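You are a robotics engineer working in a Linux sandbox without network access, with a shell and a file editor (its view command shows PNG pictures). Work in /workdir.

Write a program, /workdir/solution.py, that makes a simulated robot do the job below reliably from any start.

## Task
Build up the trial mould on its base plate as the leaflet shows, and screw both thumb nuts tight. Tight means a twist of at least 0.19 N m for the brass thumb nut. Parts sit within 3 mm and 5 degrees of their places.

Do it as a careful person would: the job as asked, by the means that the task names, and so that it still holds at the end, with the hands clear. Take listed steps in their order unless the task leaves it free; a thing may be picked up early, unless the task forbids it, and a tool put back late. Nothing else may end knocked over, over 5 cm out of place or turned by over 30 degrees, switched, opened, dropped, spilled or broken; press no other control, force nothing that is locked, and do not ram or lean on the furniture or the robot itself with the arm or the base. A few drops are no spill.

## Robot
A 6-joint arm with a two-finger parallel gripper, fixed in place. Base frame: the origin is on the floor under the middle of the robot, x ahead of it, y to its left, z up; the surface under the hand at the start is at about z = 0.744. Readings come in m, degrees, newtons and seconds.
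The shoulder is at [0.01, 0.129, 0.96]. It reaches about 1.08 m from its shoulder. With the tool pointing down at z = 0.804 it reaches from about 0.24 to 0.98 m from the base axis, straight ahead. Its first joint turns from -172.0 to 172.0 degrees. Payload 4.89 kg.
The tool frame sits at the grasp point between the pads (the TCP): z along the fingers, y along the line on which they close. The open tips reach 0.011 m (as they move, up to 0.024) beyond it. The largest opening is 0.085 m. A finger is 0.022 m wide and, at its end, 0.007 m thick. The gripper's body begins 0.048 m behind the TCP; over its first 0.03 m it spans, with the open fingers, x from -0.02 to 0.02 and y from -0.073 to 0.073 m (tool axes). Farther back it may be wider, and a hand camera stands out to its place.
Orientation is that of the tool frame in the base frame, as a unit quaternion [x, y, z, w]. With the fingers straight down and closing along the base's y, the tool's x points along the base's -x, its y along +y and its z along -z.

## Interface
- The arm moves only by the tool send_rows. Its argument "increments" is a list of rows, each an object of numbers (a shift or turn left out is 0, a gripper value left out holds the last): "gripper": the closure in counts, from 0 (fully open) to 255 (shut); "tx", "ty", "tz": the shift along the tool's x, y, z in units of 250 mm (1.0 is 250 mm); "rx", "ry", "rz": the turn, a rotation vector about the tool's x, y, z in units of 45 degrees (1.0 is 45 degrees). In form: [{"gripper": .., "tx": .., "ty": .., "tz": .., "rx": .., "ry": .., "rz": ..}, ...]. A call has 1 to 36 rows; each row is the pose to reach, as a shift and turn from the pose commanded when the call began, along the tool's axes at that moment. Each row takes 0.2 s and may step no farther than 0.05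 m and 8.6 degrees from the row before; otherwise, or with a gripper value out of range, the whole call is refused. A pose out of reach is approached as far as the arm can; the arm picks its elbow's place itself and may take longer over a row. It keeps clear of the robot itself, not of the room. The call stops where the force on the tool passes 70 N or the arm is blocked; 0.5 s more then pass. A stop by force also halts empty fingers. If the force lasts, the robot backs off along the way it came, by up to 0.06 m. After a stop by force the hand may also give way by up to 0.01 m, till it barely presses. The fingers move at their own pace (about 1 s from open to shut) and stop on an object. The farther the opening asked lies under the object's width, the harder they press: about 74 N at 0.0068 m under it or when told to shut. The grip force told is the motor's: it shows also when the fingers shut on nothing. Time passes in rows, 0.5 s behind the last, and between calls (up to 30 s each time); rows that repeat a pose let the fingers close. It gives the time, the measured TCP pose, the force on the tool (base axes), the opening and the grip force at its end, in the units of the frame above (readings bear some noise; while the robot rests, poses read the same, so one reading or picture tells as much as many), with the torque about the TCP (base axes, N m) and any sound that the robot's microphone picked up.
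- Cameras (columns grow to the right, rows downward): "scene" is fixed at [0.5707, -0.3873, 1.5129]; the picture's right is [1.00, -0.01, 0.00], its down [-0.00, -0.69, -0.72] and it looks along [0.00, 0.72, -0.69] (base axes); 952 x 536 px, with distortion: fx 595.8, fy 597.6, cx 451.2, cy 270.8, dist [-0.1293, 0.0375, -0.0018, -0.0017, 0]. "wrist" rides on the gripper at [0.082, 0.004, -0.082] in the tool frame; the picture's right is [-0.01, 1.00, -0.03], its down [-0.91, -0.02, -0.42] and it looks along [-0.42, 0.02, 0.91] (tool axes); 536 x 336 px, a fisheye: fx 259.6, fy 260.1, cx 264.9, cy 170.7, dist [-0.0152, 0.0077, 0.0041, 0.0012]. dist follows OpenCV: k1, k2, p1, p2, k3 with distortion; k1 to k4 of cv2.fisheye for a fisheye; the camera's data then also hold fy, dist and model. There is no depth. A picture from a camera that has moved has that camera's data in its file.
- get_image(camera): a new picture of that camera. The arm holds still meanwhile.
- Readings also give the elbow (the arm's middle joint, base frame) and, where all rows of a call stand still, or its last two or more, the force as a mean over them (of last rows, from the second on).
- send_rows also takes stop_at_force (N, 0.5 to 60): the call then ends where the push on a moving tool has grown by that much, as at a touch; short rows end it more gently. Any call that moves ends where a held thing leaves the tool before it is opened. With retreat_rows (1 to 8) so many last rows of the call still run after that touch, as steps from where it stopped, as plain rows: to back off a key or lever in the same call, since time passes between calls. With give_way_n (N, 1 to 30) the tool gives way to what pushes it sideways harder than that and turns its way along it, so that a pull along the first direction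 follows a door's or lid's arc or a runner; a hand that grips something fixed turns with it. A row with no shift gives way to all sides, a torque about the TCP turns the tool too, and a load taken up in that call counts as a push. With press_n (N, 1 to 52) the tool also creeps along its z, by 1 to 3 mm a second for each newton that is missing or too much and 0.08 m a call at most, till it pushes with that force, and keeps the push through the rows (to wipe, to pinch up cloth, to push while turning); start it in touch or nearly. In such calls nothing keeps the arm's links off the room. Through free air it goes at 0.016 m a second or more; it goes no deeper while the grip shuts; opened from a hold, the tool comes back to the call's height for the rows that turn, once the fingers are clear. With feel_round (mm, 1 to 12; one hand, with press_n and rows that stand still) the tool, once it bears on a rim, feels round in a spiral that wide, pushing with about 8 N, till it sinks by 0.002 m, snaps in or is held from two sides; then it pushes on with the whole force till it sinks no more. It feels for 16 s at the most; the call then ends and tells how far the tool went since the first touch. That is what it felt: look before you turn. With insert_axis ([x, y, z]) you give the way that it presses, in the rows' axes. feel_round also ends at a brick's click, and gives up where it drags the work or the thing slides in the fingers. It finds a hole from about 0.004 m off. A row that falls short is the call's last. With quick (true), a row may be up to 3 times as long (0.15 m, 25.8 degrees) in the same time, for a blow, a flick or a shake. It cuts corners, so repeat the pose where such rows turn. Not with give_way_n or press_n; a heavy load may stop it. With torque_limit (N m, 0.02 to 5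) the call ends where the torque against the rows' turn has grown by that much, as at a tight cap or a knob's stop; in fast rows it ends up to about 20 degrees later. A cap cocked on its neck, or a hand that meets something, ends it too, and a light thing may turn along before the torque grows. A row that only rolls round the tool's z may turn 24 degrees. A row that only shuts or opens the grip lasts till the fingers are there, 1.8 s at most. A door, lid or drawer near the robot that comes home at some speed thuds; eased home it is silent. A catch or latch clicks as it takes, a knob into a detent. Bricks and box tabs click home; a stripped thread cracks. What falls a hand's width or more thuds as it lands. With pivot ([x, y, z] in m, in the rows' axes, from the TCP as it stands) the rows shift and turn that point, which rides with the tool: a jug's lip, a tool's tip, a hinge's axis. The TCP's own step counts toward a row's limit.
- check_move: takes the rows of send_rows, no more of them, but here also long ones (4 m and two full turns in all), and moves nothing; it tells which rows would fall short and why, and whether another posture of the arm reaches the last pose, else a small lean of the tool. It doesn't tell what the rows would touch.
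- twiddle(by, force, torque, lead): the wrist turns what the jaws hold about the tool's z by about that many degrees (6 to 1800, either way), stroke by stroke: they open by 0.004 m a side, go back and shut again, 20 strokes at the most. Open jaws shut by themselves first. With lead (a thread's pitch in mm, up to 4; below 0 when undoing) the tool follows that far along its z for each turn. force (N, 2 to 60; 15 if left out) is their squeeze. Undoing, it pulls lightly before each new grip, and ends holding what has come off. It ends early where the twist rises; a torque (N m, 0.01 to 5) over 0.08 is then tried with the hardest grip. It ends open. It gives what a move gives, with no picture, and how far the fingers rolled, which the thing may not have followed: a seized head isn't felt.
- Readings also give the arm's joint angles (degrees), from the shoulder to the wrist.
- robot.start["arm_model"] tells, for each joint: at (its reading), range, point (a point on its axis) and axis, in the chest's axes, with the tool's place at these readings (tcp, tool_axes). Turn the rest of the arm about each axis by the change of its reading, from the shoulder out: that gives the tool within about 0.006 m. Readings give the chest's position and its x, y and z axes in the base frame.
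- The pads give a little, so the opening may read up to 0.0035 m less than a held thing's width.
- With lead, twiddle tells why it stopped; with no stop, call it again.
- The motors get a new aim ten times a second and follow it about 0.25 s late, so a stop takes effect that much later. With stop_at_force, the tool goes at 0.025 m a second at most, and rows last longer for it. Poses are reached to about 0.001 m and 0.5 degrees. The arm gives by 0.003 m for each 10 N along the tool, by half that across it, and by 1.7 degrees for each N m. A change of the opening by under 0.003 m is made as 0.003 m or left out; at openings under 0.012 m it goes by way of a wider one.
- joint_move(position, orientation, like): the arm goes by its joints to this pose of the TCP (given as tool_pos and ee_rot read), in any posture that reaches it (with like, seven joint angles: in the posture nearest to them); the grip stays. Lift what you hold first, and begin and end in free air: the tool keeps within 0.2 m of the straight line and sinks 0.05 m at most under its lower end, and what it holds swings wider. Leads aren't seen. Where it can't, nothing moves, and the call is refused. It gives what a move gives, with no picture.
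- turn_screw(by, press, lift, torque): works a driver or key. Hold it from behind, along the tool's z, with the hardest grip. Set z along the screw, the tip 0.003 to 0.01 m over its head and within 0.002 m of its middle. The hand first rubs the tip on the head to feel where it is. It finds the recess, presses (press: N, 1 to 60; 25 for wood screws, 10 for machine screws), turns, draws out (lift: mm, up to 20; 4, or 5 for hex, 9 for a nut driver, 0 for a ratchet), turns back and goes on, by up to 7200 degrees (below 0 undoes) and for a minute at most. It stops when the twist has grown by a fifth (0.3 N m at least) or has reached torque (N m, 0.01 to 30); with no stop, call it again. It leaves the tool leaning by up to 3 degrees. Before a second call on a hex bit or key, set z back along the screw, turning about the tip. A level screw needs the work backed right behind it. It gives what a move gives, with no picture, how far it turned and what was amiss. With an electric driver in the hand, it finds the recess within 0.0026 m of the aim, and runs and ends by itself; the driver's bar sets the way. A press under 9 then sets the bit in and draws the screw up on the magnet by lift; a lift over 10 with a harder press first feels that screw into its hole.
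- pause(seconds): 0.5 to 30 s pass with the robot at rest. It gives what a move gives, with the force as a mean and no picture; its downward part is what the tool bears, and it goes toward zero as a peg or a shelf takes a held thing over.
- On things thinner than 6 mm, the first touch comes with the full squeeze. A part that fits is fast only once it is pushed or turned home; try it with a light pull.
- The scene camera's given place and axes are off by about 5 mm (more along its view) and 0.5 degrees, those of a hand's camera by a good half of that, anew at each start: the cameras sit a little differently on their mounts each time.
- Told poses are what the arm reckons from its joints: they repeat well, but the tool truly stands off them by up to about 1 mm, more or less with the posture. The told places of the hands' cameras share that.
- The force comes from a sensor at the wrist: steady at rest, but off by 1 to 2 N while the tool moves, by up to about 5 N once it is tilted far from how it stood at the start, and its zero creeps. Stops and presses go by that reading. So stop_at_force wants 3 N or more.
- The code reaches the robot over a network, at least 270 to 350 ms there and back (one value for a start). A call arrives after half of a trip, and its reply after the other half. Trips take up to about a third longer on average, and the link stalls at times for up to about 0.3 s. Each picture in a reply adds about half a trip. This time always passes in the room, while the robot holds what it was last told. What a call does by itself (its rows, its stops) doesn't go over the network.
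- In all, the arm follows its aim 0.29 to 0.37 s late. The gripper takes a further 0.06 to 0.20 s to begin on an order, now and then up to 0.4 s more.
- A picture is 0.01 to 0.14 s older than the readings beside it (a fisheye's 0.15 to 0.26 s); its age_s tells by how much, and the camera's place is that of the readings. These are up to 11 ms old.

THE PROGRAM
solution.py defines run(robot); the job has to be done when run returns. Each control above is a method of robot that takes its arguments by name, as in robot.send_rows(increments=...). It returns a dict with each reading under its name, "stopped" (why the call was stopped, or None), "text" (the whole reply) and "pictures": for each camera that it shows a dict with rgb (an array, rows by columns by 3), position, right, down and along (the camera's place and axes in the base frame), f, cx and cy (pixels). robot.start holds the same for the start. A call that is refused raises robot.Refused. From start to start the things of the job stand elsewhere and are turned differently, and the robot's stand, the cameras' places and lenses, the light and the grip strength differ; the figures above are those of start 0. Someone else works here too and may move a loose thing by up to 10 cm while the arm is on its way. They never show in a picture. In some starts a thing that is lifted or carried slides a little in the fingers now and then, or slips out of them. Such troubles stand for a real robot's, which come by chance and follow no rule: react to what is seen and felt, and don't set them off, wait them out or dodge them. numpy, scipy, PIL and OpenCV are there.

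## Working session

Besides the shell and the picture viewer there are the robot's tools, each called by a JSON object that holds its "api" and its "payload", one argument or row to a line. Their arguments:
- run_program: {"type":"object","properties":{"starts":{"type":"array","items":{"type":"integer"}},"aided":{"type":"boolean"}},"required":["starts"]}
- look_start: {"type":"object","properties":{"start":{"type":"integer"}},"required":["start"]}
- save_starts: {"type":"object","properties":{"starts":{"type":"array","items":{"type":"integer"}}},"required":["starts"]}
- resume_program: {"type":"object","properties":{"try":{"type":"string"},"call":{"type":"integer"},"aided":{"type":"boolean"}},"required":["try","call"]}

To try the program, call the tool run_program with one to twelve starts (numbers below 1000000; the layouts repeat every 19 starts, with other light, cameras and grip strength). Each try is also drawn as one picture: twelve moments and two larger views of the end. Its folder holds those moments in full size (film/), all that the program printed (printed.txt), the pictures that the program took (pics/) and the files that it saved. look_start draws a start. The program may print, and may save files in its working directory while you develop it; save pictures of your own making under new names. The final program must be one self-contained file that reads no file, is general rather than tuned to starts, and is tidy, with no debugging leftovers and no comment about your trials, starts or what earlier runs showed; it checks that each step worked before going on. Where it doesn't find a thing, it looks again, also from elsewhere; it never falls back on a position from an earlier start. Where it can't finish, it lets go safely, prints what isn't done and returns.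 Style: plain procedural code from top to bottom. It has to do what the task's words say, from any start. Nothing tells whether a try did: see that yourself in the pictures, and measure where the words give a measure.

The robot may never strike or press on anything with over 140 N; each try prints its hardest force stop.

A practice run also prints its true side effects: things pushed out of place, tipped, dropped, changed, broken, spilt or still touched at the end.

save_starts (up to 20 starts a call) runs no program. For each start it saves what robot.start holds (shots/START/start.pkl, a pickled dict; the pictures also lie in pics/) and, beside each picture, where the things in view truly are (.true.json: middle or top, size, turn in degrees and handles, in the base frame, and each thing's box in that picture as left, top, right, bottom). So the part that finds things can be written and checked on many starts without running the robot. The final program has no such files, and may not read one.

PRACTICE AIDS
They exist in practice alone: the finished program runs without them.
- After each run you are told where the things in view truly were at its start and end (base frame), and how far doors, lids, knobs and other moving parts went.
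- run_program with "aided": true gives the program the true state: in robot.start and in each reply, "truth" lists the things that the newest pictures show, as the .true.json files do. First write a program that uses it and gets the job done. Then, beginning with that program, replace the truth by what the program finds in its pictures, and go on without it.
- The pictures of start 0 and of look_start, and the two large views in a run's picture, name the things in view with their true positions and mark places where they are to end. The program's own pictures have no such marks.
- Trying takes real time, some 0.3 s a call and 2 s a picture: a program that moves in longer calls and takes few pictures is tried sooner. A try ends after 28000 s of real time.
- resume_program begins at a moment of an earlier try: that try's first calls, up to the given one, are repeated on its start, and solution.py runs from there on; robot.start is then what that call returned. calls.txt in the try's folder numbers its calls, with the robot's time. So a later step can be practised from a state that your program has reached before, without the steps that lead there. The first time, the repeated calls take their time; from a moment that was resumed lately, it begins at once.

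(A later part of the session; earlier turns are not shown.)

View /workdir/v/a.png

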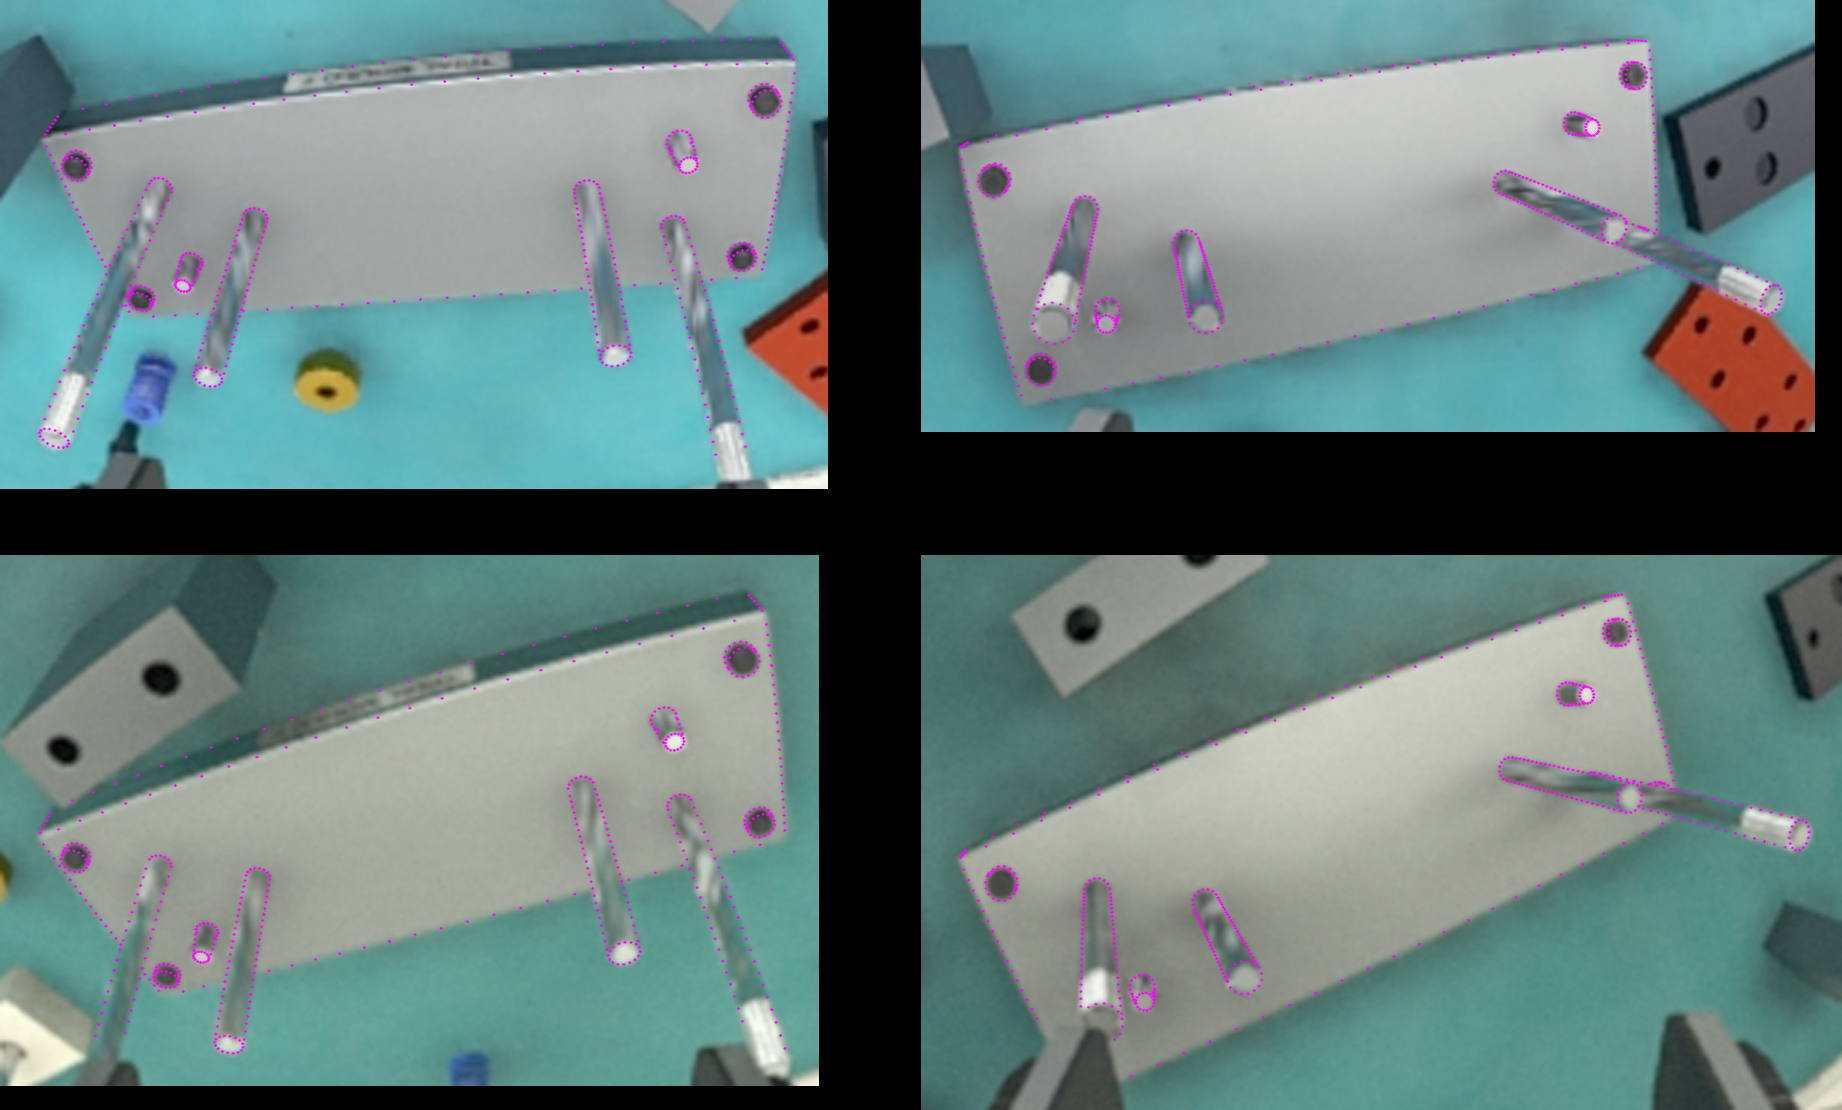

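```bash
cd /workdir && ls -la . src dev runs && wc -l src/*.py
```

```text
.:
total 84
drwxr-xr-x 10 agent agent  4096 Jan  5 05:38 .
drwxr-xr-x 22 root  root   4096 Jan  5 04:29 ..
drwxr-xr-x  2 agent agent  4096 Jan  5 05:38 __pycache__
drwxr-xr-x  2 agent agent  4096 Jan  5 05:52 dev
drwxr-xr-x  2 agent agent  4096 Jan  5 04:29 pics
drwxr-xr-x 18 agent agent  4096 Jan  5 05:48 runs
drwxr-xr-x 29 agent agent  4096 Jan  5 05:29 shots
-rw-r--r--  1 agent agent 36926 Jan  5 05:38 solution.py
drwxr-xr-x  2 agent agent  4096 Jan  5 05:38 src
drwxr-xr-x  3 agent agent  4096 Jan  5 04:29 start0
drwxr-xr-x  2 agent agent  4096 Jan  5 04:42 v

dev:
total 72
drwxr-xr-x  2 agent agent 4096 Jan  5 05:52 .
drwxr-xr-x 10 agent agent 4096 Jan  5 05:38 ..
-rw-r--r--  1 agent agent 2980 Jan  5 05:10 ba1.py
-rw-r--r--  1 agent agent 1410 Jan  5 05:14 ba2.py
-rw-r--r--  1 agent agent 3520 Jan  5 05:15 ba3.py
-rw-r--r--  1 agent agent  733 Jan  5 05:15 ba4.py
-rwxr-xr-x  1 agent agent  100 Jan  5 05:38 build.sh
-rw-r--r--  1 agent agent 1023 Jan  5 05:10 cal0.pkl
-rw-r--r--  1 agent agent 2284 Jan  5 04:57 cam.py
-rw-r--r--  1 agent agent 1516 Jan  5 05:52 hdr.py
-rw-r--r--  1 agent agent 1764 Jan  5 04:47 p1.py
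-rw-r--r--  1 agent agent 2723 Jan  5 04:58 p2.py
-rw-r--r--  1 agent agent 1058 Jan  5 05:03 p3.py
-rw-r--r--  1 agent agent 1542 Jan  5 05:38 p4.py
-rw-r--r--  1 agent agent 2247 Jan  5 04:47 probe_lib.py
-rw-r--r--  1 agent agent  671 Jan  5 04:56 show.py
-rw-r--r--  1 agent agent  736 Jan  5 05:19 t1.py
-rw-r--r--  1 agent agent  564 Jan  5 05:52 t2.py

runs:
total 72
drwxr-xr-x 18 agent agent 4096 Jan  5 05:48 .
drwxr-xr-x 10 agent agent 4096 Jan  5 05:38 ..
drwxr-xr-x  4 agent agent 4096 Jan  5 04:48 002_start0
drwxr-xr-x  4 agent agent 4096 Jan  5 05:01 003_start0
drwxr-xr-x  4 agent agent 4096 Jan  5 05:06 004_start0
drwxr-xr-x  4 agent agent 4096 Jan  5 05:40 006_start14
drwxr-xr-x  4 agent agent 4096 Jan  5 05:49 007_start1
drwxr-xr-x  4 agent agent 4096 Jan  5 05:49 007_start11
drwxr-xr-x  4 agent agent 4096 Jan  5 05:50 007_start19
drwxr-xr-x  4 agent agent 4096 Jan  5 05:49 007_start21
drwxr-xr-x  4 agent agent 4096 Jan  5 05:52 007_start25
drwxr-xr-x  4 agent agent 4096 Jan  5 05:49 007_start27
drwxr-xr-x  4 agent agent 4096 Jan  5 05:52 007_start29
drwxr-xr-x  4 agent agent 4096 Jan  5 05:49 007_start3
drwxr-xr-x  4 agent agent 4096 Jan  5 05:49 007_start42
drwxr-xr-x  4 agent agent 4096 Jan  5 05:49 007_start5
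drwxr-xr-x  4 agent agent 4096 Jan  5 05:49 007_start7
drwxr-xr-x  4 agent agent 4096 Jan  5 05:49 007_start9

src:
total 52
drwxr-xr-x  2 agent agent  4096 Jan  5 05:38 .
drwxr-xr-x 10 agent agent  4096 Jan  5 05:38 ..
-rw-r--r--  1 agent agent  3405 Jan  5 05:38 a_head.py
-rw-r--r--  1 agent agent 12682 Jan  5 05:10 b_vision.py
-rw-r--r--  1 agent agent  9625 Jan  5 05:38 c_find.py
-rw-r--r--  1 agent agent  6161 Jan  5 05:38 d_motion.py
-rw-r--r--  1 agent agent  3511 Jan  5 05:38 e_survey.py
   62 src/a_head.py
  283 src/b_vision.py
  192 src/c_find.py
  149 src/d_motion.py
   74 src/e_survey.py
  760 total
```

```bash
cd /workdir && cat src/a_head.py src/b_vision.py
```

```text
"""Builds up the trial mould on its base plate and tightens both thumb nuts.

Lengths are in mm and angles in degrees. A pose is a 4 x 4 matrix in the robot's base frame. A part's
frame lies in the middle of its underside; the base plate's frame lies in the middle of its top.
"""
import cv2
import numpy as np
from numpy.linalg import inv, norm
from scipy import ndimage
from scipy.spatial.transform import Rotation

# The kit at its nominal size; the size of the kit at hand is measured on its base plate.
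POSTS = [(-52, 0), (52, 0)]
STUDS = [(-80, 16), (80, -16)]
DOWELS = [(-80, -16), (80, 16)]
PIN_SEATS = [(-23, 12), (23, 12), (-23, -12), (23, -12)]
BOLTS = [(-105, -30), (-105, 30), (105, -30), (105, 30)]
RACK_SEATS = [(-86.5, 0), (-52.5, 0), (-18.5, 0), (15.5, 0)]
RACK_SPARES = [(53.3, 0), (87.1, 0)]
BASE_HEIGHT, POST_TOP, STUD_TOP, PIN_TOP, RACK_FLOOR = 15.0, 65.5, 97.0, 90.0, 11.0

# boxes: x, y, half x, half y, low, high; cones: x, y, lower radius, upper radius, low, high; holes: x, y, z, radius
SHAPES = {
    "base": {"boxes": [(0, 0, 114.2, 41.3, -BASE_HEIGHT, 0)],
             "cones": [(x, y, 3.85, 3.85, 0, POST_TOP) for x, y in POSTS]
             + [(x, y, 3.85, 3.85, 0, STUD_TOP) for x, y in STUDS]
             + [(x, y, 3.8, 2.7, 0, 12) for x, y in DOWELS]
             + [(x, y, 4.6, 4.6, 0, 3.5) for x, y in BOLTS]},
    "rack": {"boxes": [(0, 0, 114.8, 22, 0, 19.3)],
             "holes": [(x, y, 19.3, 6.9) for x, y in RACK_SEATS] + [(x, y, 19.3, 5.2) for x, y in RACK_SPARES]},
    "stop collar": {"cones": [(0, 0, 9.75, 9.75, 0, 10)], "holes": [(0, 0, 10, 4.05)]},
    "ejector plate": {"boxes": [(0, 0, 63, 25, 0, 12)],
                      "holes": [(x, y, 12, 4.2) for x, y in POSTS] + [(x, y, 12, 6.9) for x, y in PIN_SEATS]},
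    "ejector pin": {"cones": [(0, 0, 6.5, 6.5, 0, 4.5), (0, 0, 3.95, 3.95, 4.5, 69), (0, 0, 3.95, 2.9, 69, 73)]},
    "retainer plate": {"boxes": [(0, 0, 63, 25, 0, 10)], "holes": [(x, y, 10, 4.2) for x, y in POSTS + PIN_SEATS]},
    "return spring": {"cones": [(0, 0, 8.8, 8.8, 0, 26)], "holes": [(0, 0, 26, 4.45)]},
    "riser block": {"boxes": [(0, 0, 11.9, 28.9, 0, 59)], "holes": [(0, -16, 59, 4.3), (0, 16, 59, 4.3)]},
    "core plate": {"boxes": [(0, 0, 92, 29, 0, 20)],
                   "holes": [(x, y, 20, 4.3) for x, y in POSTS] + [(x, y, 20, 4.0) for x, y in STUDS]
                   + [(x, y, 20, 4.85) for x, y in DOWELS]},
    "core insert": {"boxes": [(0, 0, 16.9, 22, 0, 20.7)], "holes": [(0, -12, 20.7, 4.4), (0, 12, 20.7, 4.4)]},
    "thumb nut": {"cones": [(0, 0, 12.4, 12.4, 7, 15.5)], "holes": [(0, 0, 15.5, 4.05)]},
    "leader pin": {"cones": [(0, 0, 4.6, 4.9, 0, 12), (0, 0, 7.45, 7.45, 12, 15), (0, 0, 5.95, 5.95, 15, 40.5),
                             (0, 0, 5.95, 4.1, 40.5, 47.8)]},
}
COLOURS = {"base": "grey", "rack": "white", "stop collar": "warm", "ejector plate": "dark", "retainer plate": "red",
           "return spring": "blue", "riser block": "grey", "core plate": "white", "core insert": "warm",
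           "thumb nut": "warm", "leader pin": "black"}

BENCH_ABOUT = 744.0
WORK_MIDDLE, WORK_HALF = (500.0, 100.0), 650.0  # a square round what the arm can reach
SAFE_HEIGHT = 310.0  # of the TCP over the bench, above all that stands there
REACH_SPARE = 6.0
ROLL_LIMIT = 171.0
OPEN = 85.0
DOWN = np.diag([-1.0, 1.0, -1.0])
FISHEYE_HALF_ANGLE = 0.99  # radians
EDGE_CONTRAST = 7.0

STATE = {}


# ---------------------------------------------------------------- geometry

def rot(axis, degrees):
    return Rotation.from_euler(axis, degrees, degrees=True).as_matrix()


def rotvec(vector):
    return cv2.Rodrigues(np.asarray(vector, float))[0]


def frame(position, axes=np.eye(3)):
    pose = np.eye(4)
    pose[:3, :3], pose[:3, 3] = axes, position
    return pose


def apply(pose, points):
    return np.asarray(points, float) @ pose[:3, :3].T + pose[:3, 3]


def yaw_of(pose):
    return np.degrees(np.arctan2(pose[1, 0], pose[0, 0]))


def wrap(degrees, period=360.0):
    return (degrees + period / 2) % period - period / 2


# ---------------------------------------------------------------- cameras

def make_view(picture, opening=None):
    """A picture with its camera's data; opening is that of the fingers, for the wrist camera."""
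    u, _, vt = np.linalg.svd(np.column_stack([picture["right"], picture["down"], picture["along"]]))
    return {"rgb": np.ascontiguousarray(picture["rgb"], np.uint8),
            "told": frame(1000 * np.asarray(picture["position"], float), u @ vt),
            "f": np.array([picture["f"], picture.get("fy", picture["f"])]),
            "c": np.array([picture["cx"], picture["cy"]]),
            "dist": np.append(picture.get("dist", []), np.zeros(5)),
            "fisheye": picture.get("model") == "fisheye",
            "opening": opening}


def camera_pose(view):
    return view["told"] if view["opening"] is None else view["told"] @ STATE["camera_fix"]


def tool_pose(view):
    return view["told"] @ inv(STATE["mount"])


def to_pixels(view, points):
    """Pixels of points that are given in the camera's frame."""
    k = view["dist"]
    if view["fisheye"]:
        r = np.hypot(points[..., 0], points[..., 1]) + 1e-9
        t = np.arctan2(r, points[..., 2])
        t2 = t * t
        bent = t * (1 + t2 * (k[0] + t2 * (k[1] + t2 * (k[2] + t2 * k[3]))))
        flat = points[..., :2] * (np.where(t < FISHEYE_HALF_ANGLE, bent, t + 2) / r)[..., None]
    else:
        depth = np.maximum(points[..., 2], 1.0)
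        x, y = points[..., 0] / depth, points[..., 1] / depth
        r2 = np.minimum(x * x + y * y, 1.5)
        a = 1 + r2 * (k[0] + r2 * (k[1] + r2 * k[4]))
        flat = np.stack([x * a + 2 * k[2] * x * y + k[3] * (r2 + 2 * x * x),
                         y * a + 2 * k[3] * x * y + k[2] * (r2 + 2 * y * y)], -1)
    return flat * view["f"] + view["c"]


def project(view, points):
    return to_pixels(view, apply(inv(camera_pose(view)), points))


def in_picture(view, pixels, margin=3):
    rows, cols = view["rgb"].shape[:2]
    return ((pixels[..., 0] > margin) & (pixels[..., 0] < cols - 1 - margin)
            & (pixels[..., 1] > margin) & (pixels[..., 1] < rows - 1 - margin))


def sample(image, pixels):
    grid = np.clip(pixels, -10, 5000).astype(np.float32)
    if grid.ndim == 2:
        return cv2.remap(image, grid[None], None, cv2.INTER_LINEAR)[0]
    return cv2.remap(image, grid, None, cv2.INTER_LINEAR)


# ---------------------------------------------------------------- shapes and their outlines

def tip_reach(opening):
    """How far the finger tips stand beyond the TCP."""
    return float(np.interp(opening, [6, 18, 35, 52, 69, 85], [24.0, 23.9, 23.0, 20.4, 16.4, 10.8]))


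def finger_shape(opening, grow):
    tip, half, boxes = tip_reach(opening), opening / 2, []
    for side in (-1, 1):
        for half_x, inner, outer, near, far in ((11, half, half + 8, tip - 40, tip),
                                                (8, half, half + 15, tip - 50, tip - 5),
                                                (20, half + 1, half + 38, -75, tip - 38)):
            boxes.append((0, side * (inner + outer) / 2, half_x + grow, (outer - inner) / 2 + grow, near, far + grow))
    return {"boxes": boxes}


def hidden_by(shape, points, eye):
    """Which points the shape hides from the eye, all in the shape's frame."""
    way = eye - points
    way = np.where(np.abs(way) < 1e-6, 1e-6, way)
    least = 0.6 / norm(way, axis=-1)
    hidden = np.zeros(points.shape[:-1], bool)
    for x, y, half_x, half_y, low, high in shape.get("boxes", []):
        a = ([x - half_x, y - half_y, low] - points) / way
        b = ([x + half_x, y + half_y, high] - points) / way
        hidden |= np.maximum(a, b).min(-1) - np.maximum(np.minimum(a, b).max(-1), 0) > least
    flat = (way[..., :2] ** 2).sum(-1)
    for x, y, r_low, r_high, low, high in shape.get("cones", []):
        off = points[..., :2] - [x, y]
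        mid = -(off * way[..., :2]).sum(-1) / flat
        half = np.sqrt(np.maximum(mid ** 2 - ((off ** 2).sum(-1) - (min(r_low, r_high) - 0.05) ** 2) / flat, 0))
        a, b = (low - points[..., 2]) / way[..., 2], (high - points[..., 2]) / way[..., 2]
        enter = np.maximum(np.maximum(mid - half, np.minimum(a, b)), 0)
        hidden |= np.minimum(mid + half, np.maximum(a, b)) - enter > least
    return hidden


def line_edge(a, b, weight):
    a, b = np.asarray(a, float), np.asarray(b, float)
    count = int(np.clip(norm(b - a) / 2.5, 2, 24))
    along = (np.arange(count) + 1.0) / (count + 1)
    return a + along[:, None] * (b - a), np.tile((b - a) / norm(b - a), (count, 1)), np.full(count, float(weight))


def circle_edge(x, y, z, radius, weight):
    count = 16 if radius < 7.5 else 32
    angle = (np.arange(count) + 0.5) * 2 * np.pi / count
    c, s, zero = np.cos(angle), np.sin(angle), np.zeros(count)
    return np.column_stack([x + radius * c, y + radius * s, z + zero]), np.column_stack([-s, c, zero]), weight + zero


def box_edges(box, eye):
    """The edges of the faces in view. A face seen at a grazing angle blurs its edges, which then count little."""
    x, y, half_x, half_y, low, high = box
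    centre, half = np.array([x, y, (low + high) / 2]), np.array([half_x, half_y, (high - low) / 2])
    edges = []
    for i, j, k in ((0, 1, 2), (1, 2, 0), (2, 0, 1)):
        for sj in (-1, 1):
            for sk in (-1, 1):
                middle, along = centre.copy(), np.eye(3)[i] * half[i]
                middle[[j, k]] += sj * half[j], sk * half[k]
                way = (eye - middle) / norm(eye - middle) ** 2
                spans = (2 * half[k] * sj * way[j], 2 * half[j] * sk * way[k])
                if max(spans) > 0:
                    grazing = any(0 < span < 0.011 for span in spans)
                    edges.append(line_edge(middle - along, middle + along, 0.15 if grazing else 0.7))
    return edges


def cone_edges(cone, eye):
    x, y, r_low, r_high, low, high = cone
    edges = [circle_edge(x, y, high, r_high, 1.0), circle_edge(x, y, low, r_low, 0.5)]
    toward, distance = np.arctan2(eye[1] - y, eye[0] - x), np.hypot(eye[1] - y, eye[0] - x)
    ratio = (r_low + (r_high - r_low) * (eye[2] - low) / (high - low)) / max(distance, 1e-6)
    if abs(ratio) < 1:
        for angle in (toward - np.arccos(ratio), toward + np.arccos(ratio)):
            c, s = np.cos(angle), np.sin(angle)
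            edges.append(line_edge([x + r_low * c, y + r_low * s, low], [x + r_high * c, y + r_high * s, high], 1.0))
    return edges


def outline(shape, eye):
    """Points, tangents and weights of the shape's edges that the eye sees, in the shape's frame."""
    edges = []
    for box in shape.get("boxes", []):
        edges += box_edges(box, eye)
    for cone in shape.get("cones", []):
        edges += cone_edges(cone, eye)
    for x, y, z, radius in shape.get("holes", []):
        edges.append(circle_edge(x, y, z, radius, 1.5))
    points, tangents, weights = (np.concatenate(column) for column in zip(*edges))
    seen = ~hidden_by(shape, points, eye)
    return points[seen], tangents[seen], weights[seen]


def visible_outline(view, shape, pose, others=()):
    """The outline less what the fingers and the other (shape, pose) pairs hide; also its pixels and their normals."""
    eye = camera_pose(view)[:3, 3]
    points, tangents, weights = outline(shape, apply(inv(pose), eye))
    world = apply(pose, points)
    pixels = project(view, world)
    step = project(view, apply(pose, points + 0.1 * tangents)) - pixels
    seen = in_picture(view, pixels) & (norm(step, axis=1) > 0.01) & (norm(step, axis=1) < 5)
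    covers = list(others)
    if view["opening"] is not None:
        covers.append((finger_shape(view["opening"], 1.0), tool_pose(view)))
    for cover, where in covers:
        seen &= ~hidden_by(cover, apply(inv(where), world), apply(inv(where), eye))
    normals = step[seen][:, ::-1] * [1, -1] / norm(step[seen], axis=1)[:, None]
    return points[seen], weights[seen], pixels[seen], normals


# ---------------------------------------------------------------- fitting shapes to pictures

def smooth_image(view):
    if "smooth" not in view:
        view["smooth"] = cv2.GaussianBlur(255 * (view["rgb"].astype(np.float32) / 255) ** 0.8, (0, 0), 0.6)
    return view["smooth"]


def nearest_edges(view, pixels, normals, reach):
    """For each pixel the offset along its normal to the likeliest edge, and that edge's strength from 0 to 1."""
    steps = np.arange(-reach - 1.0, reach + 1.01, 0.5)
    line = pixels[:, None] + steps[None, :, None] * normals[:, None]
    beside = 0.7 * (normals[:, ::-1] * [1, -1])[:, None]
    profile = sum(sample(smooth_image(view), line + k * beside) for k in (-1, 0, 1)) / 3
    slope = norm(profile[:, 2:] - profile[:, :-2], axis=2)
    before, middle, after, at = slope[:, :-2], slope[:, 1:-1], slope[:, 2:], steps[2:-2]
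    strength = middle ** 2 / (middle ** 2 + EDGE_CONTRAST ** 2)
    merit = (middle >= before) & (middle > after)
    merit = merit * strength * middle ** 0.5 * np.exp(-0.8 * (at / reach) ** 2)
    pick = np.arange(len(pixels)), merit.argmax(1)
    bend = np.minimum(before[pick] - 2 * middle[pick] + after[pick], -1e-6)
    offsets = at[pick[1]] + 0.5 * np.clip(0.5 * (before[pick] - after[pick]) / bend, -0.5, 0.5)
    return offsets, strength[pick] * (merit[pick] > 0)


def match_edges(view, shape, pose, reach, others=()):
    points, weights, pixels, normals = visible_outline(view, shape, pose, others)
    if len(points) < 4:
        return None
    offsets, strength = nearest_edges(view, pixels, normals, reach)
    return {"view": view, "points": points, "normals": normals, "found": pixels + offsets[:, None] * normals,
            "offsets": offsets, "weights": weights, "strength": strength}


def edge_errors(match, to_camera, scale=1.0):
    pixels = to_pixels(match["view"], apply(to_camera, match["points"] * scale))
    return np.clip(((pixels - match["found"]) * match["normals"]).sum(1), -30, 30)


def solve(errors, weights, values, spread, tolerance):
    """Robust Gauss-Newton steps. spread is how far each value may be expected from zero; 0 holds it there."""
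    free = np.flatnonzero(spread)
    now = errors(values)
    slopes = np.column_stack([(errors(values + 1e-4 * spread[i] * np.eye(len(values))[i]) - now) * 1e4 for i in free])
    slopes[np.abs(slopes).max(1) > 1e4] = 0
    change = np.zeros(len(free))
    for widen in (3, 2, 1.4, 1, 1):
        trust = weights / (1 + ((now + slopes @ change) / (widen * tolerance)) ** 2) ** 2
        normal = slopes.T @ (slopes * trust[:, None]) + np.eye(len(free))
        change = -np.linalg.solve(normal, slopes.T @ (trust * now) + values[free] / spread[free])
    values = values.copy()
    values[free] += change * spread[free]
    return values


def agreement(matches):
    """The share of the outline that lies on edges in the pictures."""
    if not matches:
        return 0.0
    hit = sum((m["weights"] * m["strength"] * np.exp(-0.5 * (m["offsets"] / 0.8) ** 2)).sum() for m in matches)
    return float(hit / (sum(m["weights"].sum() for m in matches) + 2))


def fit_pose(views, shape, guess, spread, reaches=(5, 3, 2, 2), others=(), axes=np.eye(3)):
    """Moves the shape onto its edges in the views. spread: shifts (mm) and turns (degrees) allowed along axes."""
    spread = np.concatenate([spread[:3], np.radians(spread[3:])])
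    values = np.zeros(6)

    def moved(v):
        return frame(guess[:3, 3] + axes @ v[:3], rotvec(axes @ v[3:]) @ guess[:3, :3])

    def matched(reach):
        return [m for m in (match_edges(view, shape, moved(values), reach, others) for view in views) if m]

    for reach in reaches:
        matches = matched(reach)
        if not matches:
            return guess, 0.0
        backs = [inv(camera_pose(m["view"])) for m in matches]
        values = solve(lambda v: np.concatenate([edge_errors(m, b @ moved(v)) for m, b in zip(matches, backs)]),
                       np.concatenate([m["weights"] * m["strength"] for m in matches]), values, spread, 0.4 * reach)
    return moved(values), agreement(matched(2))
```

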